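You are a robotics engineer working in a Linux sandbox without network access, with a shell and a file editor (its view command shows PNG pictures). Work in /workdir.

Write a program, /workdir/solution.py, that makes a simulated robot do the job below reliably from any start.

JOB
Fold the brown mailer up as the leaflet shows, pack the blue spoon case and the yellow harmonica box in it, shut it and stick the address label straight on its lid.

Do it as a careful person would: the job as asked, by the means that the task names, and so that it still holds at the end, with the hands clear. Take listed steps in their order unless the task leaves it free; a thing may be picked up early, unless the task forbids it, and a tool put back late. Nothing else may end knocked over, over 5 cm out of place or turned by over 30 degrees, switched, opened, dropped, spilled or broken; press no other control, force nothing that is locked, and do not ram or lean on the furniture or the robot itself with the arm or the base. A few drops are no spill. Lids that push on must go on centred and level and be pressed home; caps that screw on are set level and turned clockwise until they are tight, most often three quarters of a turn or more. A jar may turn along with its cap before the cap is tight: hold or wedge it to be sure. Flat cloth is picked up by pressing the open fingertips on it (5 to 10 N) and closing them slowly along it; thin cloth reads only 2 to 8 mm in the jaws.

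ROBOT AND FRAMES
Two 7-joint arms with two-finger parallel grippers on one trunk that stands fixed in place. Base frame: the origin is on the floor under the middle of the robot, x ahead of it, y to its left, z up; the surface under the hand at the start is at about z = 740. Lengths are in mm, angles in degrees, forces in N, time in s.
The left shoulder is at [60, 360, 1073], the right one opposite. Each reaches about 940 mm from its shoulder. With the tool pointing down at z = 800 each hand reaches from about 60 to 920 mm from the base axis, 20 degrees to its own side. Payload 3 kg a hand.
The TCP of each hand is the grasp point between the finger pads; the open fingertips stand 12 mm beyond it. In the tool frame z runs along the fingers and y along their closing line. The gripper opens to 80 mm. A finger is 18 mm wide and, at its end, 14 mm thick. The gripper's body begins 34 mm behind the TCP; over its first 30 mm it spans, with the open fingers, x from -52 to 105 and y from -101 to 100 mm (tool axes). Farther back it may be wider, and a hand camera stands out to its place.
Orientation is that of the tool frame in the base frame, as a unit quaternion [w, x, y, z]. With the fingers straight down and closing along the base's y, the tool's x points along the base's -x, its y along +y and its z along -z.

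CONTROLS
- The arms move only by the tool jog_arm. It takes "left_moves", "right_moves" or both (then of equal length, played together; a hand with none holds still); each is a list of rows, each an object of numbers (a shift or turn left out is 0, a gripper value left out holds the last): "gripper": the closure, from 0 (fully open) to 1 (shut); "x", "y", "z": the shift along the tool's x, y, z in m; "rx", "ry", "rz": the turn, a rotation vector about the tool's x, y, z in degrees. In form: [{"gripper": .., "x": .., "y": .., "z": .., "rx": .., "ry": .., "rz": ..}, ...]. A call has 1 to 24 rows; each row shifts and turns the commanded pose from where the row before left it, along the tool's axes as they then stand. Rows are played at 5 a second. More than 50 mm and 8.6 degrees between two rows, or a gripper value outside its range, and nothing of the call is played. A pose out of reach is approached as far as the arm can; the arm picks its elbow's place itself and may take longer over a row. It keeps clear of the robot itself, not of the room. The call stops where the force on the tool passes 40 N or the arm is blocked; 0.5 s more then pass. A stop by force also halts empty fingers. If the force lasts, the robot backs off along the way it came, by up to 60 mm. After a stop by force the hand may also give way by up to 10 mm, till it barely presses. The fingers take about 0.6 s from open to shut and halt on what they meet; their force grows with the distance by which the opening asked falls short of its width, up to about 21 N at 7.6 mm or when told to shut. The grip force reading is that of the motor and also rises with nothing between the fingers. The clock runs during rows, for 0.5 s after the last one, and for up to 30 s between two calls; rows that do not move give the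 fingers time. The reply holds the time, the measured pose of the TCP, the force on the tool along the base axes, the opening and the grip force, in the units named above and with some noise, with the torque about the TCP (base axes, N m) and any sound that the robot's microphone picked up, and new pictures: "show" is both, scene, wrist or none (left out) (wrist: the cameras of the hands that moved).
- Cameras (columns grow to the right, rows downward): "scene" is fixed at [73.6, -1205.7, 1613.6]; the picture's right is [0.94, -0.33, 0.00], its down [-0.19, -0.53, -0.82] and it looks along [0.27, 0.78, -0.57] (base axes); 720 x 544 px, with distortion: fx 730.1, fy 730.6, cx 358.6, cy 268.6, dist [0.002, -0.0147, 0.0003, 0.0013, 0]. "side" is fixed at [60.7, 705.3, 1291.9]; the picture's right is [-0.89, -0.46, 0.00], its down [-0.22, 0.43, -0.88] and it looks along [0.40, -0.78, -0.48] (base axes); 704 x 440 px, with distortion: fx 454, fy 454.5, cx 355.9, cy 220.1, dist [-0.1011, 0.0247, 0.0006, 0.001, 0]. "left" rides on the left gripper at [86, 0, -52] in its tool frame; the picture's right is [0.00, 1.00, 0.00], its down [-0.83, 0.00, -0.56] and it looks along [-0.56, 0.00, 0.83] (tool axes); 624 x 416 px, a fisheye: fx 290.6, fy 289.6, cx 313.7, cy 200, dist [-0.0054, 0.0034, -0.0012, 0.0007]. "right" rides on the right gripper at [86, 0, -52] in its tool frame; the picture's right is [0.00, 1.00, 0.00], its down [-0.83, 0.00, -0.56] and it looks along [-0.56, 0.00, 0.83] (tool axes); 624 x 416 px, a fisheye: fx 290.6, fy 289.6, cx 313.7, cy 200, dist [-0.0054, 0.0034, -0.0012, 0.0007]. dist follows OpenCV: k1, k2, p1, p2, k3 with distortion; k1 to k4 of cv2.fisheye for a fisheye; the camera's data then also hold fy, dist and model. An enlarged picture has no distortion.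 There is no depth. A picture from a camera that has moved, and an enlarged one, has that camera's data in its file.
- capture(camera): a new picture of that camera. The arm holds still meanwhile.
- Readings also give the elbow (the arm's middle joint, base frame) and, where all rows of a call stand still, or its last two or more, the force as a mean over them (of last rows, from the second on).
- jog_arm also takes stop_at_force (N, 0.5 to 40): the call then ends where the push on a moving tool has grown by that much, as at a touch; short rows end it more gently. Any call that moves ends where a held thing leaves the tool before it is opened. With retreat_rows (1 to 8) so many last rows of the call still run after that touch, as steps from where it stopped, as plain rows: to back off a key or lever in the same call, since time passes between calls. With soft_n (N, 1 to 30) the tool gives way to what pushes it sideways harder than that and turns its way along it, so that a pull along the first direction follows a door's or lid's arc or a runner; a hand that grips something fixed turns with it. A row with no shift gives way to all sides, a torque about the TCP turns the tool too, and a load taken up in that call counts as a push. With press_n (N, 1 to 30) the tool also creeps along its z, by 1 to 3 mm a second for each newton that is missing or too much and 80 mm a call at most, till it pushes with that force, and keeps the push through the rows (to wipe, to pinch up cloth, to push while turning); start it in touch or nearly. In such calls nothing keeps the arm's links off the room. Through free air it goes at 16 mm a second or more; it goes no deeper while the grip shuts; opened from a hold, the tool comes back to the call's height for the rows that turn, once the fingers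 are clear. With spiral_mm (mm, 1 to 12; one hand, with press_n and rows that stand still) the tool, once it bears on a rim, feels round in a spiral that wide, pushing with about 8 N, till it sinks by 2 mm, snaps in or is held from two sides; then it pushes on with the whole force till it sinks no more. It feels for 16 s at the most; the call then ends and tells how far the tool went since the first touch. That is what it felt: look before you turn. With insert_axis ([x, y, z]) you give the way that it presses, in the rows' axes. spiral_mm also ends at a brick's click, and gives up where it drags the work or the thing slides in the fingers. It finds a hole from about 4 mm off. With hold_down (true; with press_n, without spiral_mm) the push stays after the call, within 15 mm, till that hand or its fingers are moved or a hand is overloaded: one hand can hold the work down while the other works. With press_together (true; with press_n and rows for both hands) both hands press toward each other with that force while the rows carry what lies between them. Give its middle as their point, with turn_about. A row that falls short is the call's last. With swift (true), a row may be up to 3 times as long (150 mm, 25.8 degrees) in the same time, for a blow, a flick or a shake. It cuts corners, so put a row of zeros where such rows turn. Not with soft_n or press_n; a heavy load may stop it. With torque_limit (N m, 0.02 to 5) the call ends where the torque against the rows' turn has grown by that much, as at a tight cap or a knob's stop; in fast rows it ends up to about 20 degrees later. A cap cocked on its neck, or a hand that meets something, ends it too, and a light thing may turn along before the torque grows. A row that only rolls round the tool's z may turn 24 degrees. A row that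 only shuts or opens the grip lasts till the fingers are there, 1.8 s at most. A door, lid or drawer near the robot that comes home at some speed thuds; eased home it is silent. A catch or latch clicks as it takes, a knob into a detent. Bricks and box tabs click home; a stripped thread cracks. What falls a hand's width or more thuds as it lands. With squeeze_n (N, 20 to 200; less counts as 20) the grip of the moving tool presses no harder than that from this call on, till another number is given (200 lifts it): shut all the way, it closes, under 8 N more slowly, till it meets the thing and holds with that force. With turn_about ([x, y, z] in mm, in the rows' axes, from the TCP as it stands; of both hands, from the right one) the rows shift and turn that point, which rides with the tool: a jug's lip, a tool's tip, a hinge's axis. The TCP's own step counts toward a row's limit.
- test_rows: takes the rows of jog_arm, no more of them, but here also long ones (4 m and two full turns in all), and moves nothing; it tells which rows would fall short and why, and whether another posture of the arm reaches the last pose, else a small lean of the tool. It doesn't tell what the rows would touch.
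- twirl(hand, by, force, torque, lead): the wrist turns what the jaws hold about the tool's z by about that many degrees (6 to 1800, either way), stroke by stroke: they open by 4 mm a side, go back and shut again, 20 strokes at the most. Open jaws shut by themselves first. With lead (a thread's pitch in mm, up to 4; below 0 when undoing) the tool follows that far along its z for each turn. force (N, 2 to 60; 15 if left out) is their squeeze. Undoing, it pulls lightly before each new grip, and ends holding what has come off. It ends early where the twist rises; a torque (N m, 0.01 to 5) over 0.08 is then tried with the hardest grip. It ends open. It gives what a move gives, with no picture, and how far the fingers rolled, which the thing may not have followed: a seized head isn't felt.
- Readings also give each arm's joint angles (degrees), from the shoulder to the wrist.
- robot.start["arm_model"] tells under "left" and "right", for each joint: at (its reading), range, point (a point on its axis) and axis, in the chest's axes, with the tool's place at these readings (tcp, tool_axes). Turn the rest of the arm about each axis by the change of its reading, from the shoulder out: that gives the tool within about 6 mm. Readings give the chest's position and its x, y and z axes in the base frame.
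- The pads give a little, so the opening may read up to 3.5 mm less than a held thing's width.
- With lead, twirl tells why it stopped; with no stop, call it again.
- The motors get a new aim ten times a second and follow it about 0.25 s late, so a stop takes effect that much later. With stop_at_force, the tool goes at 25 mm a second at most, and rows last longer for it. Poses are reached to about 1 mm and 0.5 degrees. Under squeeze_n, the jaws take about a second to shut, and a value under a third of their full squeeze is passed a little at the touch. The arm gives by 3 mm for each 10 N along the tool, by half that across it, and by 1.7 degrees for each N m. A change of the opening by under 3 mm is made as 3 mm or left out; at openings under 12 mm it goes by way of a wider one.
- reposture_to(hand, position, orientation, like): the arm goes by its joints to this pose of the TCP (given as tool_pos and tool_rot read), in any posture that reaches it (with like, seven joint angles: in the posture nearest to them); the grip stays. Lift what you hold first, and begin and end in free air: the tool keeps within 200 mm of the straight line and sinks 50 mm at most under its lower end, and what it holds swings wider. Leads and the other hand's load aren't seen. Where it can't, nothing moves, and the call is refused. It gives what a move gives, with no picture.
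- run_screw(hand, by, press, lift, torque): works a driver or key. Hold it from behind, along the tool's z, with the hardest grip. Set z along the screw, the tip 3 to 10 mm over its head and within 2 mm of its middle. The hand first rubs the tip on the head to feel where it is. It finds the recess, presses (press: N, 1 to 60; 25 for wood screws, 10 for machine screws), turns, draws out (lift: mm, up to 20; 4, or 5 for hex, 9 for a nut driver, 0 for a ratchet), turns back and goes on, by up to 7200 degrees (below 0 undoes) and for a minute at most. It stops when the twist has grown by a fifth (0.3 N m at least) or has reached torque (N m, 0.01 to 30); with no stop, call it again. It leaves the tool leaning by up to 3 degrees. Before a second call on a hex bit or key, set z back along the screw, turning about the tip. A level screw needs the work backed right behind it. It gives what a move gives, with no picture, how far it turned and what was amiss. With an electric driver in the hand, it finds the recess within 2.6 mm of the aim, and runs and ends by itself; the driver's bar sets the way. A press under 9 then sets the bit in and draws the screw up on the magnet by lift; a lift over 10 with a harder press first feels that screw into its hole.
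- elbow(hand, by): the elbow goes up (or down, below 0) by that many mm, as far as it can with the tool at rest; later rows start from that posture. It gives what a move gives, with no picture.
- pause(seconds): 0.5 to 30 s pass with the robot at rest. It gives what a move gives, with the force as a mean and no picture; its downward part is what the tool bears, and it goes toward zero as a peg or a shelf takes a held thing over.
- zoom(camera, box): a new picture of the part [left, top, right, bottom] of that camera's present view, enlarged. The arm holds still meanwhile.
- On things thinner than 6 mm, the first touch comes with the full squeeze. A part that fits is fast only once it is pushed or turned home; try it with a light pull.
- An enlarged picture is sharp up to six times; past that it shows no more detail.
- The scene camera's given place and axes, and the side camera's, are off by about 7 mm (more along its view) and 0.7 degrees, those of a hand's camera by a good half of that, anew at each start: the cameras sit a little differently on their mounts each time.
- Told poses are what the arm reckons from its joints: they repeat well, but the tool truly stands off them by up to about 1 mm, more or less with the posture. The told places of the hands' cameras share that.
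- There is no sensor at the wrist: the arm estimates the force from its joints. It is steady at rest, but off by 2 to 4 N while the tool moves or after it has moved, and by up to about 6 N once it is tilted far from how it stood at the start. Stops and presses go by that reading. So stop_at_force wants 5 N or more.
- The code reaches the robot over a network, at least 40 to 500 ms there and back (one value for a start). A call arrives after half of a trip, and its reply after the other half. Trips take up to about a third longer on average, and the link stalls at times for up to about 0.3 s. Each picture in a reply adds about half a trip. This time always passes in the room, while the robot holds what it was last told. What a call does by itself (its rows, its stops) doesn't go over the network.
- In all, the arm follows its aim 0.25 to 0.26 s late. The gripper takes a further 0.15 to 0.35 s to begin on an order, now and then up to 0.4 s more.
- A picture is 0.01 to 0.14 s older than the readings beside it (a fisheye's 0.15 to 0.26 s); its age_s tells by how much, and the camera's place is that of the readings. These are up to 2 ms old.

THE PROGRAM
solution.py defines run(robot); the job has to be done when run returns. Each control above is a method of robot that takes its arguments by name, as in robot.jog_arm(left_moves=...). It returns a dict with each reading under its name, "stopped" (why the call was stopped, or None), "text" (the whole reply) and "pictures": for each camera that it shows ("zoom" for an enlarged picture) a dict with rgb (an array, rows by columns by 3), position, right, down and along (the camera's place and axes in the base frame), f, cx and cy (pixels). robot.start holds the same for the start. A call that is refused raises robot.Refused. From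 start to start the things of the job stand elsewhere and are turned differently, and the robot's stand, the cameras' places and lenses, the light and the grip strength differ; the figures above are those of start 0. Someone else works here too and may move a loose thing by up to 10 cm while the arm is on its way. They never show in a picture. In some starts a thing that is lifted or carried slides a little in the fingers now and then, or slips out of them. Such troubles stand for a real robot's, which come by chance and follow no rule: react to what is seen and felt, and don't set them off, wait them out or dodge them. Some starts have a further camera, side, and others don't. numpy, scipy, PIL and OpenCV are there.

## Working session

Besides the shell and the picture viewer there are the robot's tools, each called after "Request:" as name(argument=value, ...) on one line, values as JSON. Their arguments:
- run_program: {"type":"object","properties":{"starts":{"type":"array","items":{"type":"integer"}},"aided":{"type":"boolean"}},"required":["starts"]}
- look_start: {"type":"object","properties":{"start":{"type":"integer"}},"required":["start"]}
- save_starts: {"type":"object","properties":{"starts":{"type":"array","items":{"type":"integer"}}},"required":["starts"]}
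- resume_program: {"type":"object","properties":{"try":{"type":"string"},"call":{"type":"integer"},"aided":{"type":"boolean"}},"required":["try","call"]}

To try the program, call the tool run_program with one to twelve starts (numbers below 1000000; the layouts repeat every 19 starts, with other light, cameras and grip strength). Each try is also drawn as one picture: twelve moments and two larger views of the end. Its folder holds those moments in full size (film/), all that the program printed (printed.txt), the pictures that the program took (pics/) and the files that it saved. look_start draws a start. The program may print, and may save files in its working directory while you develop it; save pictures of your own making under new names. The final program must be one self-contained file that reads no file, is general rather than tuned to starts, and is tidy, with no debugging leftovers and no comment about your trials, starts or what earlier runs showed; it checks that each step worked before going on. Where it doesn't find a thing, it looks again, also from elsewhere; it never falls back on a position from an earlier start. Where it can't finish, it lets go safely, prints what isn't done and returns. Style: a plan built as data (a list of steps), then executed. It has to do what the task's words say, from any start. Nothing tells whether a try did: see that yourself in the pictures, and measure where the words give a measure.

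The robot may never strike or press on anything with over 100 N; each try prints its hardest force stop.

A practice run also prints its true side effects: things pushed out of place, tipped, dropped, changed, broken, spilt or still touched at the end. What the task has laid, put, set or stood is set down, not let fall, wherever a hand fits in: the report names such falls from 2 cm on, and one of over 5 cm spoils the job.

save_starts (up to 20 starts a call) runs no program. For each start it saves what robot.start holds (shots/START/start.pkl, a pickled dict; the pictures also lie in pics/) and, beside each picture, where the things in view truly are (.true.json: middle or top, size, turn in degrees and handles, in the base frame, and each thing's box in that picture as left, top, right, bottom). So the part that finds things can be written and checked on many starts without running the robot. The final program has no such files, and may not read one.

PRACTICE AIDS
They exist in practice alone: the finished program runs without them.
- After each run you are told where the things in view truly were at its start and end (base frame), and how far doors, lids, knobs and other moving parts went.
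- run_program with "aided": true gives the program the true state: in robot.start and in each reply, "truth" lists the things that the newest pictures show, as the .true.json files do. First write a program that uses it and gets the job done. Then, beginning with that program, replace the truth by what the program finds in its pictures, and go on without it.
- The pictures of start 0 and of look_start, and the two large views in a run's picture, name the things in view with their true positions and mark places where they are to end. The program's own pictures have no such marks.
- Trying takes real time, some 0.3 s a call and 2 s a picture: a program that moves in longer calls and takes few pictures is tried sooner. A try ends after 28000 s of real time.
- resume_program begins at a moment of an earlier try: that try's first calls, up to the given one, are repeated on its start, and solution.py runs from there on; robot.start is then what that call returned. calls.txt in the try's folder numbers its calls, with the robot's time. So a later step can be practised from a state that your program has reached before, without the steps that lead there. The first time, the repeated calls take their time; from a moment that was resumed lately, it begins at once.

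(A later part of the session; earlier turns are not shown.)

Request:
run_program(starts=[42,43,44,45,46,47,48,49], aided=true)

```text
start 42: the program ran to its end; ended at 803 s after 494 calls; force stops 0; side effects: none; picture: runs/086_start42/film.png
truly, at the start (base frame, mm): brown mailer middle [523.0, -222.0, 741.0], turned -7.0 degrees; blue spoon case middle [559.0, 267.0, 756.0], turned 102.0 degrees; brown mailer inside top [524.0, -218.0, 743.0], turned -7.0 degrees; yellow harmonica box middle [473.0, 253.0, 757.0], turned 95.0 degrees; address label middle [430.0, -492.0, 815.0], turned -96.0 degrees; brown mailer tuck flap middle [556.0, 50.0, 741.0], turned to -0.0 degrees (shut 90.0, open 0.0); brown mailer left lid wing middle [433.0, -23.0, 741.0], turned to 0.0 degrees (shut 90.0, open 0.0); brown mailer lid middle [546.0, -38.0, 741.0], turned to 0.0 degrees (shut 90.0, open 0.0); label feeder middle [465.0, -496.0, 777.0], turned -96.0 degrees; sold tray middle [516.0, 260.0, 745.0], turned 99.0 degrees; brown mailer left back ear middle [407.0, -115.0, 741.0], turned to 0.0 degrees (shut 90.0, open 0.0); brown mailer back wall middle [535.0, -129.0, 741.0], turned to -0.0 degrees (shut 90.0, open 0.0); brown mailer front wall middle [512.0, -315.0, 741.0], turned to 0.0 degrees (shut 90.0, open 0.0); brown mailer right lid wing middle [659.0, -50.0, 741.0], turned to 0.0 degrees (shut 90.0, open 0.0); brown mailer right front ear middle [640.0, -329.0, 741.0], turned to -0.0 degrees (shut 90.0, open 0.0); brown mailer left front ear middle [385.0, -298.0, 741.0], turned to -0.0 degrees (shut 90.0, open 0.0)
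truly, at the end (base frame, mm): brown mailer middle [469.0, -26.0, 741.0], turned -92.0 degrees; blue spoon case middle [503.0, -21.0, 754.0], turned 91.0 degrees; brown mailer inside top [473.0, -26.0, 743.0], turned -92.0 degrees; yellow harmonica box middle [450.0, -30.0, 755.0], turned 88.0 degrees; address label middle [465.0, -45.0, 800.0], turned -93.0 degrees; brown mailer right wall top middle [465.0, -126.0, 801.0], turned to 87.7 degrees (shut 90.0, open 0.0); brown mailer left wall top middle [473.0, 74.0, 801.0], turned to 82.4 degrees (shut 90.0, open 0.0); brown mailer right lid wing middle [465.0, -117.0, 776.0], turned to 91.7 degrees (shut 90.0, open 0.0); brown mailer left lid wing middle [473.0, 65.0, 776.0], turned to 92.1 degrees (shut 90.0, open 0.0); brown mailer right outer wall middle [465.0, -130.0, 771.0], turned to 89.5 degrees (shut 90.0, open 0.0); brown mailer right inner wall middle [465.0, -122.0, 772.0], turned to 91.6 degrees (shut 90.0, open 0.0); brown mailer right back ear middle [500.0, -128.0, 769.0], turned to 89.6 degrees (shut 90.0, open 0.0); brown mailer left outer wall middle [473.0, 77.0, 771.0], turned to 89.6 degrees (shut 90.0, open 0.0); brown mailer left inner wall middle [473.0, 70.0, 772.0], turned to 96.9 degrees (shut 90.0, open 0.0); brown mailer left back ear middle [508.0, 72.0, 769.0], turned to 89.6 degrees (shut 90.0, open 0.0); brown mailer right front ear middle [429.0, -125.0, 770.0], turned to 89.6 degrees (shut 90.0, open 0.0)
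truly, parts that move: brown mailer tuck flap turns from 90 (shut) to 0 (open) degrees: -0 at the start, -5.4 to 113.3 on the way, 88 at the end; brown mailer left lid wing turns from 90 (shut) to 0 (open) degrees: 0 at the start, -1.5 to 161.2 on the way, 92.1 at the end; brown mailer lid turns from 90 (shut) to 0 (open) degrees: 0 at the start, -110.3 to 91.5 on the way, 91.5 at the end; brown mailer left back ear turns from 90 (shut) to 0 (open) degrees: 0 at the start, 0 to 155.3 on the way, 89.6 at the end; brown mailer back wall turns from 90 (shut) to 0 (open) degrees: -0 at the start, -0.1 to 104.6 on the way, 90.6 at the end; brown mailer front wall turns from 90 (shut) to 0 (open) degrees: 0 at the start, 0 to 151.3 on the way, 89.6 at the end; brown mailer right lid wing turns from 90 (shut) to 0 (open) degrees: 0 at the start, -1.4 to 161.2 on the way, 91.7 at the end; brown mailer right front ear turns from 90 (shut) to 0 (open) degrees: -0 at the start, -45.8 to 156.4 on the way, 89.6 at the end
The mailer is folded, packed, shut and labelled.

start 43: the program ran to its end; ended at 114 s after 75 calls; force stops 3, the hardest at 40 N; side effects: none; picture: runs/086_start43/film.png
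truly, at the start (base frame, mm): brown mailer middle [354.0, -90.0, 741.0], turned -118.0 degrees; blue spoon case middle [344.0, 321.0, 756.0], turned -156.0 degrees; brown mailer inside top [357.0, -92.0, 743.0], turned -118.0 degrees; yellow harmonica box middle [376.0, 239.0, 757.0], turned -163.0 degrees; address label middle [327.0, -431.0, 815.0], turned -115.0 degrees; brown mailer tuck flap middle [595.0, -220.0, 741.0], turned to -0.0 degrees (shut 90.0, open 0.0); brown mailer lid middle [517.0, -178.0, 741.0], turned to 0.0 degrees (shut 90.0, open 0.0); brown mailer right lid wing middle [465.0, -279.0, 741.0], turned to 0.0 degrees (shut 90.0, open 0.0); brown mailer left lid wing middle [573.0, -79.0, 741.0], turned to 0.0 degrees (shut 90.0, open 0.0); brown mailer back wall middle [436.0, -135.0, 741.0], turned to -0.0 degrees (shut 90.0, open 0.0); brown mailer right back ear middle [374.0, -247.0, 741.0], turned to 0.0 degrees (shut 90.0, open 0.0); brown mailer left back ear middle [496.0, -21.0, 741.0], turned to 0.0 degrees (shut 90.0, open 0.0); mailer leaflet middle [866.0, -44.0, 873.0], turned -91.0 degrees; label feeder middle [359.0, -447.0, 777.0], turned -115.0 degrees; brown mailer left inner wall middle [448.0, 84.0, 741.0], turned to 0.0 degrees (shut 90.0, open 0.0); brown mailer right outer wall middle [291.0, -207.0, 741.0], turned to 0.0 degrees (shut 90.0, open 0.0)
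truly, at the end (base frame, mm): brown mailer middle [390.0, -74.0, 742.0], turned -108.0 degrees; blue spoon case middle [344.0, 321.0, 756.0], turned -156.0 degrees; brown mailer inside top [394.0, -75.0, 743.0], turned -108.0 degrees; yellow harmonica box middle [376.0, 239.0, 757.0], turned -163.0 degrees; address label middle [327.0, -431.0, 815.0], turned -115.0 degrees; brown mailer right back ear middle [438.0, -225.0, 742.0], turned to 0.0 degrees (shut 90.0, open 0.0); brown mailer left outer wall middle [431.0, 53.0, 742.0], turned to -0.0 degrees (shut 90.0, open 0.0); brown mailer left wall top middle [441.0, 84.0, 742.0], turned to 0.1 degrees (shut 90.0, open 0.0); brown mailer left back ear middle [517.0, 20.0, 742.0], turned to 0.1 degrees (shut 90.0, open 0.0); brown mailer left inner wall middle [451.0, 115.0, 742.0], turned to 0.0 degrees (shut 90.0, open 0.0); brown mailer right outer wall middle [349.0, -201.0, 742.0], turned to 0.0 degrees (shut 90.0, open 0.0); brown mailer right wall top middle [339.0, -232.0, 742.0], turned to 0.0 degrees (shut 90.0, open 0.0); brown mailer right inner wall middle [329.0, -263.0, 742.0], turned to -0.0 degrees (shut 90.0, open 0.0); brown mailer right lid wing middle [533.0, -240.0, 742.0], turned to 0.3 degrees (shut 90.0, open 0.0); brown mailer left front ear middle [342.0, 77.0, 742.0], turned to 0.1 degrees (shut 90.0, open 0.0); brown mailer back wall middle [479.0, -103.0, 742.0], turned to -0.0 degrees (shut 90.0, open 0.0)
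truly, parts that move: brown mailer tuck flap turns from 90 (shut) to 0 (open) degrees: -0 at the start, -0 to -0 on the way, -0 at the end; brown mailer lid turns from 90 (shut) to 0 (open) degrees: 0 at the start, 0 to 0 on the way, 0 at the end; brown mailer right lid wing turns from 90 (shut) to 0 (open) degrees: 0 at the start, 0 to 0.3 on the way, 0.3 at the end; brown mailer left lid wing turns from 90 (shut) to 0 (open) degrees: 0 at the start, 0 to 0 on the way, 0 at the end; brown mailer back wall turns from 90 (shut) to 0 (open) degrees: -0 at the start, -0 to -0 on the way, -0 at the end; brown mailer right back ear turns from 90 (shut) to 0 (open) degrees: 0 at the start, 0 to 0 on the way, 0 at the end; brown mailer left back ear turns from 90 (shut) to 0 (open) degrees: 0 at the start, 0 to 0.1 on the way, 0.1 at the end; brown mailer left inner wall turns from 90 (shut) to 0 (open) degrees: 0 at the start, 0 to 0 on the way, 0 at the end
lay the blank square: stopped in row 7 (right hand): the force on the tool passed its limit at 40 N (the readi
lay the blank square: stopped in row 10 (right hand): the force on the tool passed its limit at 40 N (the read
lay the blank square: stopped in row 5 (right hand): the force on the tool passed its limit at 40 N (the readi
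Not done:

start 44: the program ran to its end; ended at 872 s after 501 calls; force stops 2, the hardest at 40 N; side effects: none; picture: runs/086_start44/film.png
truly, at the start (base frame, mm): brown mailer middle [393.0, -62.0, 741.0], turned -81.0 degrees; blue spoon case middle [615.0, 371.0, 756.0], turned 49.0 degrees; brown mailer inside top [397.0, -61.0, 743.0], turned -81.0 degrees; yellow harmonica box middle [552.0, 432.0, 757.0], turned 42.0 degrees; address label middle [463.0, -417.0, 815.0], turned -91.0 degrees; brown mailer right back ear middle [505.0, -174.0, 741.0], turned to 0.0 degrees (shut 90.0, open 0.0); brown mailer right lid wing middle [596.0, -143.0, 741.0], turned to 0.0 degrees (shut 90.0, open 0.0); brown mailer back wall middle [485.0, -47.0, 741.0], turned to -0.0 degrees (shut 90.0, open 0.0); brown mailer lid middle [576.0, -31.0, 741.0], turned to 0.0 degrees (shut 90.0, open 0.0); brown mailer right outer wall middle [415.0, -193.0, 741.0], turned to 0.0 degrees (shut 90.0, open 0.0); brown mailer right wall top middle [420.0, -226.0, 741.0], turned to 0.0 degrees (shut 90.0, open 0.0); brown mailer right inner wall middle [425.0, -257.0, 741.0], turned to 0.0 degrees (shut 90.0, open 0.0); brown mailer tuck flap middle [663.0, -17.0, 741.0], turned to -0.0 degrees (shut 90.0, open 0.0); sold tray middle [584.0, 402.0, 745.0], turned 46.0 degrees; brown mailer left inner wall middle [360.0, 133.0, 741.0], turned to 0.0 degrees (shut 90.0, open 0.0); brown mailer right front ear middle [323.0, -204.0, 741.0], turned to 0.0 degrees (shut 90.0, open 0.0)
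truly, at the end (base frame, mm): brown mailer middle [465.0, -11.0, 741.0], turned -91.0 degrees; blue spoon case middle [505.0, -6.0, 754.0], turned 89.0 degrees; brown mailer inside top [469.0, -11.0, 743.0], turned -91.0 degrees; yellow harmonica box middle [447.0, -12.0, 755.0], turned 88.0 degrees; address label middle [461.0, -26.0, 800.0], turned -92.0 degrees; brown mailer right wall top middle [463.0, -111.0, 801.0], turned to 87.2 degrees (shut 90.0, open 0.0); brown mailer left wall top middle [468.0, 90.0, 801.0], turned to 87.9 degrees (shut 90.0, open 0.0); brown mailer right lid wing middle [463.0, -102.0, 776.0], turned to 92.8 degrees (shut 90.0, open 0.0); brown mailer right outer wall middle [463.0, -114.0, 771.0], turned to 89.5 degrees (shut 90.0, open 0.0); brown mailer left lid wing middle [468.0, 80.0, 776.0], turned to 92.6 degrees (shut 90.0, open 0.0); brown mailer right inner wall middle [463.0, -107.0, 772.0], turned to 92.1 degrees (shut 90.0, open 0.0); brown mailer right back ear middle [498.0, -112.0, 769.0], turned to 89.6 degrees (shut 90.0, open 0.0); brown mailer left outer wall middle [468.0, 93.0, 771.0], turned to 89.5 degrees (shut 90.0, open 0.0); brown mailer left inner wall middle [468.0, 86.0, 772.0], turned to 91.4 degrees (shut 90.0, open 0.0); brown mailer left back ear middle [503.0, 89.0, 769.0], turned to 89.6 degrees (shut 90.0, open 0.0); brown mailer right front ear middle [427.0, -110.0, 770.0], turned to 89.6 degrees (shut 90.0, open 0.0)
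truly, parts that move: brown mailer right back ear turns from 90 (shut) to 0 (open) degrees: 0 at the start, 0 to 153.9 on the way, 89.6 at the end; brown mailer right lid wing turns from 90 (shut) to 0 (open) degrees: 0 at the start, -0.9 to 161.7 on the way, 92.8 at the end; brown mailer back wall turns from 90 (shut) to 0 (open) degrees: -0 at the start, -0 to 107.3 on the way, 90.6 at the end; brown mailer lid turns from 90 (shut) to 0 (open) degrees: 0 at the start, -110.9 to 91.5 on the way, 91.5 at the end; brown mailer right outer wall turns from 90 (shut) to 0 (open) degrees: 0 at the start, 0 to 90.4 on the way, 89.5 at the end; brown mailer right wall top turns from 90 (shut) to 0 (open) degrees: 0 at the start, 0 to 99 on the way, 87.2 at the end; brown mailer right inner wall turns from 90 (shut) to 0 (open) degrees: 0 at the start, 0 to 109.5 on the way, 92.1 at the end; brown mailer tuck flap turns from 90 (shut) to 0 (open) degrees: -0 at the start, -5.1 to 113.1 on the way, 88 at the end
lay the blank square: stopped in row 5 (left hand): the force on the tool passed its limit at 40 N (the readin
pack the spoon case: stopped in row 10 (right hand): the force on the tool passed its limit at 40 N (the readi
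The mailer is folded, packed, shut and labelled.

start 45: the program ran to its end; ended at 920 s after 587 calls; force stops 4, the hardest at 40 N; side effects: none; picture: runs/086_start45/film.png
truly, at the start (base frame, mm): brown mailer middle [401.0, -54.0, 741.0], turned -136.0 degrees; blue spoon case middle [413.0, 251.0, 756.0], turned 121.0 degrees; brown mailer inside top [404.0, -56.0, 743.0], turned -136.0 degrees; yellow harmonica box middle [335.0, 210.0, 757.0], turned 114.0 degrees; address label middle [450.0, -449.0, 815.0], turned -122.0 degrees; brown mailer tuck flap middle [591.0, -250.0, 741.0], turned to -0.0 degrees (shut 90.0, open 0.0); brown mailer lid middle [530.0, -187.0, 741.0], turned to 0.0 degrees (shut 90.0, open 0.0); brown mailer right lid wing middle [449.0, -267.0, 741.0], turned to 0.0 degrees (shut 90.0, open 0.0); brown mailer left inner wall middle [543.0, 84.0, 741.0], turned to 0.0 degrees (shut 90.0, open 0.0); sold tray middle [374.0, 231.0, 745.0], turned 118.0 degrees; brown mailer left lid wing middle [613.0, -109.0, 741.0], turned to 0.0 degrees (shut 90.0, open 0.0); label feeder middle [480.0, -468.0, 777.0], turned -122.0 degrees; brown mailer back wall middle [466.0, -121.0, 741.0], turned to -0.0 degrees (shut 90.0, open 0.0); brown mailer left front ear middle [429.0, 102.0, 741.0], turned to -0.0 degrees (shut 90.0, open 0.0); brown mailer left wall top middle [520.0, 62.0, 741.0], turned to 0.0 degrees (shut 90.0, open 0.0); brown mailer right back ear middle [373.0, -209.0, 741.0], turned to 0.0 degrees (shut 90.0, open 0.0)
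truly, at the end (base frame, mm): brown mailer middle [462.0, -45.0, 741.0], turned -88.0 degrees; blue spoon case middle [502.0, -49.0, 754.0], turned 91.0 degrees; brown mailer inside top [466.0, -45.0, 743.0], turned -88.0 degrees; yellow harmonica box middle [443.0, -47.0, 755.0], turned 92.0 degrees; address label middle [462.0, -59.0, 800.0], turned -89.0 degrees; brown mailer right wall top middle [465.0, -145.0, 801.0], turned to 84.0 degrees (shut 90.0, open 0.0); brown mailer left wall top middle [460.0, 55.0, 801.0], turned to 88.0 degrees (shut 90.0, open 0.0); brown mailer right lid wing middle [465.0, -136.0, 776.0], turned to 92.4 degrees (shut 90.0, open 0.0); brown mailer right outer wall middle [465.0, -148.0, 771.0], turned to 89.6 degrees (shut 90.0, open 0.0); brown mailer left lid wing middle [460.0, 46.0, 776.0], turned to 93.4 degrees (shut 90.0, open 0.0); brown mailer right inner wall middle [465.0, -141.0, 772.0], turned to 95.2 degrees (shut 90.0, open 0.0); brown mailer left outer wall middle [459.0, 59.0, 771.0], turned to 89.5 degrees (shut 90.0, open 0.0); brown mailer right back ear middle [500.0, -144.0, 769.0], turned to 89.6 degrees (shut 90.0, open 0.0); brown mailer left inner wall middle [460.0, 51.0, 772.0], turned to 91.3 degrees (shut 90.0, open 0.0); brown mailer left back ear middle [495.0, 56.0, 769.0], turned to 89.6 degrees (shut 90.0, open 0.0); brown mailer right front ear middle [430.0, -146.0, 770.0], turned to 89.6 degrees (shut 90.0, open 0.0)
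truly, parts that move: brown mailer tuck flap turns from 90 (shut) to 0 (open) degrees: -0 at the start, -5.8 to 113.7 on the way, 88 at the end; brown mailer lid turns from 90 (shut) to 0 (open) degrees: 0 at the start, -111.5 to 91.5 on the way, 91.5 at the end; brown mailer right lid wing turns from 90 (shut) to 0 (open) degrees: 0 at the start, -0.9 to 162.2 on the way, 92.4 at the end; brown mailer left inner wall turns from 90 (shut) to 0 (open) degrees: 0 at the start, 0 to 109.4 on the way, 91.3 at the end; brown mailer left lid wing turns from 90 (shut) to 0 (open) degrees: 0 at the start, -1.2 to 163.4 on the way, 93.4 at the end; brown mailer back wall turns from 90 (shut) to 0 (open) degrees: -0 at the start, -0 to 104.2 on the way, 90.6 at the end; brown mailer left front ear turns from 90 (shut) to 0 (open) degrees: -0 at the start, -68.1 to 154.4 on the way, 89.6 at the end; brown mailer left wall top turns from 90 (shut) to 0 (open) degrees: 0 at the start, 0 to 99.3 on the way, 88 at the end
lay the blank square: stopped in row 4 (right hand): the force on the tool passed its limit at 40 N (the readi
lay the blank square: stopped in row 3 (right hand): the force on the tool passed its limit at 40 N (the readi
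fold the right side: stopped in row 4 (right hand): the force on the tool passed its limit at 40 N (the readin
shut the lid: stopped in row 8 (left hand): the force on the tool passed its limit at 40 N (the readings are f
The mailer is folded, packed, shut and labelled.

start 46: the program ran to its end; ended at 136 s after 89 calls; force stops 3, the hardest at 40 N; side effects: none; picture: runs/086_start46/film.png
truly, at the start (base frame, mm): brown mailer middle [449.0, -86.0, 741.0], turned -109.0 degrees; blue spoon case middle [463.0, 241.0, 756.0], turned 94.0 degrees; brown mailer inside top [453.0, -87.0, 743.0], turned -109.0 degrees; yellow harmonica box middle [375.0, 239.0, 757.0], turned 87.0 degrees; address label middle [442.0, -494.0, 815.0], turned -74.0 degrees; brown mailer left inner wall middle [514.0, 101.0, 741.0], turned to 0.0 degrees (shut 90.0, open 0.0); brown mailer left back ear middle [578.0, 5.0, 741.0], turned to 0.0 degrees (shut 90.0, open 0.0); brown mailer left wall top middle [503.0, 71.0, 741.0], turned to 0.0 degrees (shut 90.0, open 0.0); brown mailer left outer wall middle [493.0, 40.0, 741.0], turned to 0.0 degrees (shut 90.0, open 0.0); brown mailer left lid wing middle [663.0, -40.0, 741.0], turned to 0.0 degrees (shut 90.0, open 0.0); brown mailer right lid wing middle [588.0, -255.0, 741.0], turned to 0.0 degrees (shut 90.0, open 0.0); brown mailer right back ear middle [494.0, -237.0, 741.0], turned to 0.0 degrees (shut 90.0, open 0.0); sold tray middle [419.0, 240.0, 745.0], turned 91.0 degrees; brown mailer lid middle [624.0, -147.0, 741.0], turned to 0.0 degrees (shut 90.0, open 0.0); brown mailer tuck flap middle [707.0, -176.0, 741.0], turned to -0.0 degrees (shut 90.0, open 0.0); brown mailer left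 front ear middle [404.0, 66.0, 741.0], turned to -0.0 degrees (shut 90.0, open 0.0)
truly, at the end (base frame, mm): brown mailer middle [448.0, -78.0, 742.0], turned -98.0 degrees; blue spoon case middle [463.0, 241.0, 756.0], turned 94.0 degrees; brown mailer inside top [452.0, -78.0, 743.0], turned -98.0 degrees; yellow harmonica box middle [375.0, 239.0, 757.0], turned 87.0 degrees; address label middle [442.0, -494.0, 815.0], turned -74.0 degrees; brown mailer right back ear middle [523.0, -217.0, 742.0], turned to -0.1 degrees (shut 90.0, open 0.0); brown mailer left outer wall middle [466.0, 54.0, 741.0], turned to 0.0 degrees (shut 90.0, open 0.0); brown mailer left back ear middle [557.0, 37.0, 742.0], turned to 0.0 degrees (shut 90.0, open 0.0); brown mailer left wall top middle [471.0, 87.0, 742.0], turned to 0.1 degrees (shut 90.0, open 0.0); brown mailer right outer wall middle [431.0, -209.0, 742.0], turned to -0.1 degrees (shut 90.0, open 0.0); brown mailer right wall top middle [426.0, -242.0, 742.0], turned to 0.3 degrees (shut 90.0, open 0.0); brown mailer left inner wall middle [475.0, 119.0, 742.0], turned to 0.0 degrees (shut 90.0, open 0.0); brown mailer right inner wall middle [422.0, -274.0, 742.0], turned to -0.0 degrees (shut 90.0, open 0.0); brown mailer right lid wing middle [618.0, -215.0, 742.0], turned to 0.1 degrees (shut 90.0, open 0.0); brown mailer left front ear middle [374.0, 62.0, 742.0], turned to 0.0 degrees (shut 90.0, open 0.0); brown mailer back wall middle [541.0, -90.0, 742.0], turned to -0.0 degrees (shut 90.0, open 0.0)
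truly, parts that move: brown mailer left inner wall turns from 90 (shut) to 0 (open) degrees: 0 at the start, 0 to 0 on the way, 0 at the end; brown mailer left back ear turns from 90 (shut) to 0 (open) degrees: 0 at the start, 0 to 0 on the way, 0 at the end; brown mailer left wall top turns from 90 (shut) to 0 (open) degrees: 0 at the start, 0 to 0.1 on the way, 0.1 at the end; brown mailer left outer wall turns from 90 (shut) to 0 (open) degrees: 0 at the start, 0 to 0 on the way, 0 at the end; brown mailer left lid wing turns from 90 (shut) to 0 (open) degrees: 0 at the start, 0 to 0 on the way, 0 at the end; brown mailer right lid wing turns from 90 (shut) to 0 (open) degrees: 0 at the start, 0 to 0.1 on the way, 0.1 at the end; brown mailer right back ear turns from 90 (shut) to 0 (open) degrees: 0 at the start, -0.1 to 0 on the way, -0.1 at the end; brown mailer lid turns from 90 (shut) to 0 (open) degrees: 0 at the start, 0 to 0 on the way, 0 at the end
lay the blank square: stopped in row 3 (right hand): the force on the tool passed its limit at 40 N (the readi
lay the blank square: stopped in row 3 (right hand): the force on the tool passed its limit at 40 N (the readi
lay the blank square: stopped in row 3 (right hand): the force on the tool passed its limit at 40 N (the readi
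Not done:

start 47: the program ran to its end; ended at 803 s after 516 calls; force stops 2, the hardest at 40 N; side effects: none; picture: runs/086_start47/film.png
truly, at the start (base frame, mm): brown mailer middle [426.0, -93.0, 741.0], turned -113.0 degrees; blue spoon case middle [438.0, 250.0, 756.0], turned 121.0 degrees; brown mailer inside top [430.0, -95.0, 743.0], turned -113.0 degrees; yellow harmonica box middle [360.0, 209.0, 757.0], turned 114.0 degrees; address label middle [398.0, -475.0, 815.0], turned -59.0 degrees; brown mailer left inner wall middle [504.0, 89.0, 741.0], turned to 0.0 degrees (shut 90.0, open 0.0); brown mailer left wall top middle [491.0, 59.0, 741.0], turned to 0.0 degrees (shut 90.0, open 0.0); brown mailer left outer wall middle [478.0, 29.0, 741.0], turned to 0.0 degrees (shut 90.0, open 0.0); brown mailer left back ear middle [561.0, -11.0, 741.0], turned to 0.0 degrees (shut 90.0, open 0.0); brown mailer left front ear middle [391.0, 61.0, 741.0], turned to -0.0 degrees (shut 90.0, open 0.0); sold tray middle [399.0, 230.0, 745.0], turned 118.0 degrees; brown mailer left lid wing middle [643.0, -62.0, 741.0], turned to 0.0 degrees (shut 90.0, open 0.0); brown mailer right lid wing middle [554.0, -271.0, 741.0], turned to 0.0 degrees (shut 90.0, open 0.0); brown mailer right back ear middle [461.0, -248.0, 741.0], turned to 0.0 degrees (shut 90.0, open 0.0); brown mailer lid middle [597.0, -166.0, 741.0], turned to 0.0 degrees (shut 90.0, open 0.0); brown mailer back wall middle [512.0, -130.0, 741.0], turned to -0.0 degrees (shut 90.0, open 0.0)
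truly, at the end (base frame, mm): brown mailer middle [495.0, -40.0, 741.0], turned -88.0 degrees; blue spoon case middle [534.0, -44.0, 754.0], turned 92.0 degrees; brown mailer inside top [499.0, -40.0, 743.0], turned -88.0 degrees; yellow harmonica box middle [476.0, -43.0, 755.0], turned 93.0 degrees; address label middle [494.0, -57.0, 800.0], turned -88.0 degrees; brown mailer right wall top middle [497.0, -140.0, 801.0], turned to 84.7 degrees (shut 90.0, open 0.0); brown mailer left wall top middle [492.0, 60.0, 801.0], turned to 87.9 degrees (shut 90.0, open 0.0); brown mailer right lid wing middle [497.0, -132.0, 776.0], turned to 90.0 degrees (shut 90.0, open 0.0); brown mailer right outer wall middle [497.0, -144.0, 771.0], turned to 89.6 degrees (shut 90.0, open 0.0); brown mailer right inner wall middle [497.0, -136.0, 772.0], turned to 94.5 degrees (shut 90.0, open 0.0); brown mailer left lid wing middle [492.0, 51.0, 776.0], turned to 91.7 degrees (shut 90.0, open 0.0); brown mailer right back ear middle [532.0, -139.0, 769.0], turned to 89.6 degrees (shut 90.0, open 0.0); brown mailer left outer wall middle [492.0, 63.0, 771.0], turned to 89.5 degrees (shut 90.0, open 0.0); brown mailer left inner wall middle [492.0, 56.0, 772.0], turned to 91.4 degrees (shut 90.0, open 0.0); brown mailer left back ear middle [527.0, 61.0, 769.0], turned to 89.6 degrees (shut 90.0, open 0.0); brown mailer right front ear middle [462.0, -141.0, 770.0], turned to 89.6 degrees (shut 90.0, open 0.0)
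truly, parts that move: brown mailer left inner wall turns from 90 (shut) to 0 (open) degrees: 0 at the start, 0 to 109.5 on the way, 91.4 at the end; brown mailer left wall top turns from 90 (shut) to 0 (open) degrees: 0 at the start, 0 to 99.2 on the way, 87.9 at the end; brown mailer left outer wall turns from 90 (shut) to 0 (open) degrees: 0 at the start, 0 to 90.4 on the way, 89.5 at the end; brown mailer left back ear turns from 90 (shut) to 0 (open) degrees: 0 at the start, 0 to 155.9 on the way, 89.6 at the end; brown mailer left front ear turns from 90 (shut) to 0 (open) degrees: -0 at the start, -59.2 to 155.6 on the way, 89.6 at the end; brown mailer left lid wing turns from 90 (shut) to 0 (open) degrees: 0 at the start, 0 to 160.5 on the way, 91.7 at the end; brown mailer right lid wing turns from 90 (shut) to 0 (open) degrees: 0 at the start, -1.5 to 158.1 on the way, 90 at the end; brown mailer right back ear turns from 90 (shut) to 0 (open) degrees: 0 at the start, 0 to 154.9 on the way, 89.6 at the end
lay the blank square: stopped in row 5 (right hand): the force on the tool passed its limit at 40 N (the readi
lay the blank square: stopped in row 3 (right hand): the force on the tool passed its limit at 40 N (the readi
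The mailer is folded, packed, shut and labelled.

start 48: the program ran to its end; ended at 934 s after 449 calls; force stops 0; side effects: none; picture: runs/086_start48/film.png
truly, at the start (base frame, mm): brown mailer middle [423.0, 22.0, 741.0], turned -108.0 degrees; blue spoon case middle [384.0, 392.0, 756.0], turned -146.0 degrees; brown mailer inside top [426.0, 20.0, 743.0], turned -108.0 degrees; yellow harmonica box middle [429.0, 317.0, 757.0], turned -153.0 degrees; address label middle [398.0, -409.0, 815.0], turned -118.0 degrees; brown mailer right lid wing middle [566.0, -144.0, 741.0], turned to 0.0 degrees (shut 90.0, open 0.0); brown mailer left inner wall middle [484.0, 210.0, 741.0], turned to 0.0 degrees (shut 90.0, open 0.0); brown mailer lid middle [599.0, -35.0, 741.0], turned to 0.0 degrees (shut 90.0, open 0.0); brown mailer left wall top middle [474.0, 179.0, 741.0], turned to 0.0 degrees (shut 90.0, open 0.0); brown mailer tuck flap middle [683.0, -63.0, 741.0], turned to -0.0 degrees (shut 90.0, open 0.0); brown mailer right back ear middle [471.0, -129.0, 741.0], turned to 0.0 degrees (shut 90.0, open 0.0); brown mailer left back ear middle [550.0, 115.0, 741.0], turned to 0.0 degrees (shut 90.0, open 0.0); brown mailer back wall middle [512.0, -7.0, 741.0], turned to -0.0 degrees (shut 90.0, open 0.0); sold tray middle [406.0, 354.0, 745.0], turned -149.0 degrees; brown mailer left outer wall middle [463.0, 148.0, 741.0], turned to 0.0 degrees (shut 90.0, open 0.0); brown mailer left lid wing middle [636.0, 72.0, 741.0], turned to 0.0 degrees (shut 90.0, open 0.0)
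truly, at the end (base frame, mm): brown mailer middle [471.0, 11.0, 741.0], turned -95.0 degrees; blue spoon case middle [495.0, 12.0, 754.0], turned -92.0 degrees; brown mailer inside top [475.0, 10.0, 743.0], turned -95.0 degrees; yellow harmonica box middle [450.0, 11.0, 755.0], turned 87.0 degrees; address label middle [467.0, -10.0, 800.0], turned -95.0 degrees; brown mailer left wall top middle [480.0, 110.0, 801.0], turned to 89.6 degrees (shut 90.0, open 0.0); brown mailer right wall top middle [462.0, -89.0, 801.0], turned to 87.8 degrees (shut 90.0, open 0.0); brown mailer left lid wing middle [479.0, 101.0, 776.0], turned to 93.6 degrees (shut 90.0, open 0.0); brown mailer left outer wall middle [480.0, 114.0, 771.0], turned to 89.5 degrees (shut 90.0, open 0.0); brown mailer left inner wall middle [480.0, 107.0, 772.0], turned to 89.8 degrees (shut 90.0, open 0.0); brown mailer right lid wing middle [463.0, -80.0, 776.0], turned to 92.5 degrees (shut 90.0, open 0.0); brown mailer right outer wall middle [462.0, -93.0, 771.0], turned to 89.5 degrees (shut 90.0, open 0.0); brown mailer right back ear middle [497.0, -92.0, 769.0], turned to 89.6 degrees (shut 90.0, open 0.0); brown mailer right inner wall middle [462.0, -85.0, 772.0], turned to 91.5 degrees (shut 90.0, open 0.0); brown mailer left back ear middle [515.0, 107.0, 769.0], turned to 89.6 degrees (shut 90.0, open 0.0); brown mailer left front ear middle [445.0, 114.0, 770.0], turned to 89.6 degrees (shut 90.0, open 0.0)
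truly, parts that move: brown mailer right lid wing turns from 90 (shut) to 0 (open) degrees: 0 at the start, -1.4 to 159.9 on the way, 92.5 at the end; brown mailer left inner wall turns from 90 (shut) to 0 (open) degrees: 0 at the start, 0 to 111.5 on the way, 89.8 at the end; brown mailer lid turns from 90 (shut) to 0 (open) degrees: 0 at the start, -112.9 to 91.5 on the way, 91.5 at the end; brown mailer left wall top turns from 90 (shut) to 0 (open) degrees: 0 at the start, 0 to 99.3 on the way, 89.6 at the end; brown mailer tuck flap turns from 90 (shut) to 0 (open) degrees: -0 at the start, -5.6 to 113.7 on the way, 88 at the end; brown mailer right back ear turns from 90 (shut) to 0 (open) degrees: 0 at the start, 0 to 155.4 on the way, 89.6 at the end; brown mailer left back ear turns from 90 (shut) to 0 (open) degrees: 0 at the start, 0 to 153 on the way, 89.6 at the end; brown mailer back wall turns from 90 (shut) to 0 (open) degrees: -0 at the start, -0 to 103.7 on the way, 90.6 at the end
The mailer is folded, packed, shut and labelled.

start 49: the program ran to its end; ended at 374 s after 233 calls; force stops 1, the hardest at 40 N; side effects: none; picture: runs/086_start49/film.png
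truly, at the start (base frame, mm): brown mailer middle [482.0, -138.0, 741.0], turned -60.0 degrees; blue spoon case middle [464.0, 212.0, 756.0], turned -36.0 degrees; brown mailer inside top [486.0, -136.0, 743.0], turned -60.0 degrees; yellow harmonica box middle [519.0, 280.0, 757.0], turned -43.0 degrees; address label middle [541.0, -571.0, 815.0], turned -71.0 degrees; brown mailer right front ear middle [468.0, -296.0, 741.0], turned to -0.0 degrees (shut 90.0, open 0.0); brown mailer right wall top middle [566.0, -281.0, 741.0], turned to 0.0 degrees (shut 90.0, open 0.0); brown mailer right outer wall middle [550.0, -253.0, 741.0], turned to 0.0 degrees (shut 90.0, open 0.0); brown mailer right inner wall middle [583.0, -309.0, 741.0], turned to 0.0 degrees (shut 90.0, open 0.0); brown mailer front wall middle [402.0, -186.0, 741.0], turned to 0.0 degrees (shut 90.0, open 0.0); label feeder middle [574.0, -559.0, 777.0], turned -71.0 degrees; brown mailer right back ear middle [627.0, -202.0, 741.0], turned to 0.0 degrees (shut 90.0, open 0.0); brown mailer left lid wing middle [586.0, 55.0, 741.0], turned to 0.0 degrees (shut 90.0, open 0.0); sold tray middle [491.0, 246.0, 745.0], turned -39.0 degrees; brown mailer left back ear middle [497.0, 19.0, 741.0], turned to 0.0 degrees (shut 90.0, open 0.0); brown mailer back wall middle [563.0, -91.0, 741.0], turned to -0.0 degrees (shut 90.0, open 0.0)
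truly, at the end (base frame, mm): brown mailer middle [605.0, -65.0, 741.0], turned -90.0 degrees; blue spoon case middle [464.0, 212.0, 756.0], turned -36.0 degrees; brown mailer inside top [609.0, -65.0, 743.0], turned -90.0 degrees; yellow harmonica box middle [519.0, 280.0, 757.0], turned -43.0 degrees; address label middle [541.0, -571.0, 815.0], turned -71.0 degrees; brown mailer left back ear middle [667.0, 35.0, 782.0], turned to 88.7 degrees (shut 90.0, open 0.0); brown mailer left lid wing middle [751.0, 48.0, 835.0], turned to 1.3 degrees (shut 90.0, open 0.0); brown mailer right front ear middle [567.0, -165.0, 772.0], turned to 88.7 degrees (shut 90.0, open 0.0); brown mailer left outer wall middle [607.0, 68.0, 742.0], turned to 0.1 degrees (shut 90.0, open 0.0); brown mailer back wall middle [689.0, -66.0, 764.0], turned to 49.3 degrees (shut 90.0, open 0.0); brown mailer left front ear middle [569.0, 36.0, 772.0], turned to 88.8 degrees (shut 90.0, open 0.0); brown mailer front wall middle [539.0, -64.0, 771.0], turned to 86.1 degrees (shut 90.0, open 0.0); brown mailer left wall top middle [607.0, 101.0, 742.0], turned to 0.1 degrees (shut 90.0, open 0.0); brown mailer lid middle [749.0, -66.0, 833.0], turned to -0.3 degrees (shut 90.0, open 0.0); brown mailer right outer wall middle [604.0, -198.0, 742.0], turned to 0.1 degrees (shut 90.0, open 0.0); brown mailer left inner wall middle [607.0, 133.0, 742.0], turned to -0.0 degrees (shut 90.0, open 0.0)
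truly, parts that move: brown mailer right front ear turns from 90 (shut) to 0 (open) degrees: -0 at the start, -44.9 to 155.2 on the way, 88.7 at the end; brown mailer right wall top turns from 90 (shut) to 0 (open) degrees: 0 at the start, 0 to 0.1 on the way, 0.1 at the end; brown mailer right outer wall turns from 90 (shut) to 0 (open) degrees: 0 at the start, 0 to 0.6 on the way, 0.1 at the end; brown mailer right inner wall turns from 90 (shut) to 0 (open) degrees: 0 at the start, 0 to 0 on the way, -0 at the end; brown mailer front wall turns from 90 (shut) to 0 (open) degrees: 0 at the start, 0 to 151.1 on the way, 86.1 at the end; brown mailer right back ear turns from 90 (shut) to 0 (open) degrees: 0 at the start, 0 to 153.5 on the way, 87.8 at the end; brown mailer left lid wing turns from 90 (shut) to 0 (open) degrees: 0 at the start, 0 to 1.4 on the way, 1.3 at the end; brown mailer left back ear turns from 90 (shut) to 0 (open) degrees: 0 at the start, -0.2 to 155 on the way, 88.7 at the end
lay the blank square: stopped in row 6 (left hand): the force on the tool passed its limit at 40 N (the readin
fold the right side: an arm fell short of its pose
the left hand could not draw back: an arm fell short of its pose
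fold the right side: an arm fell short of its pose
the left hand could not draw back: an arm fell short of its pose
fold the right side: an arm fell short of its pose
the left hand could not draw back: an arm fell short of its pose
Not done:
```

```bash
cd /workdir; ls; ls runs | tail -20; wc -l v2/*.py
```

```text
b.sh
dev
ed.py
mk.py
pics
rect_leaf.py
runs
shots
solution.py
src
start0
summ.py
v2
081_start29
082_start29
083_start38
083_start39
083_start40
083_start41
084_start38
084_start39
084_start40
084_start41
085_start38
085_start41
086_start42
086_start43
086_start44
086_start45
086_start46
086_start47
086_start48
086_start49
  127 v2/a_head.py
  159 v2/b_arms.py
  256 v2/c_sight.py
  152 v2/d_job.py
  308 v2/e_fold.py
  152 v2/f_pack.py
  148 v2/g_close.py
   60 v2/h_plan.py
   84 v2/z_dev.py
 1446 total
```

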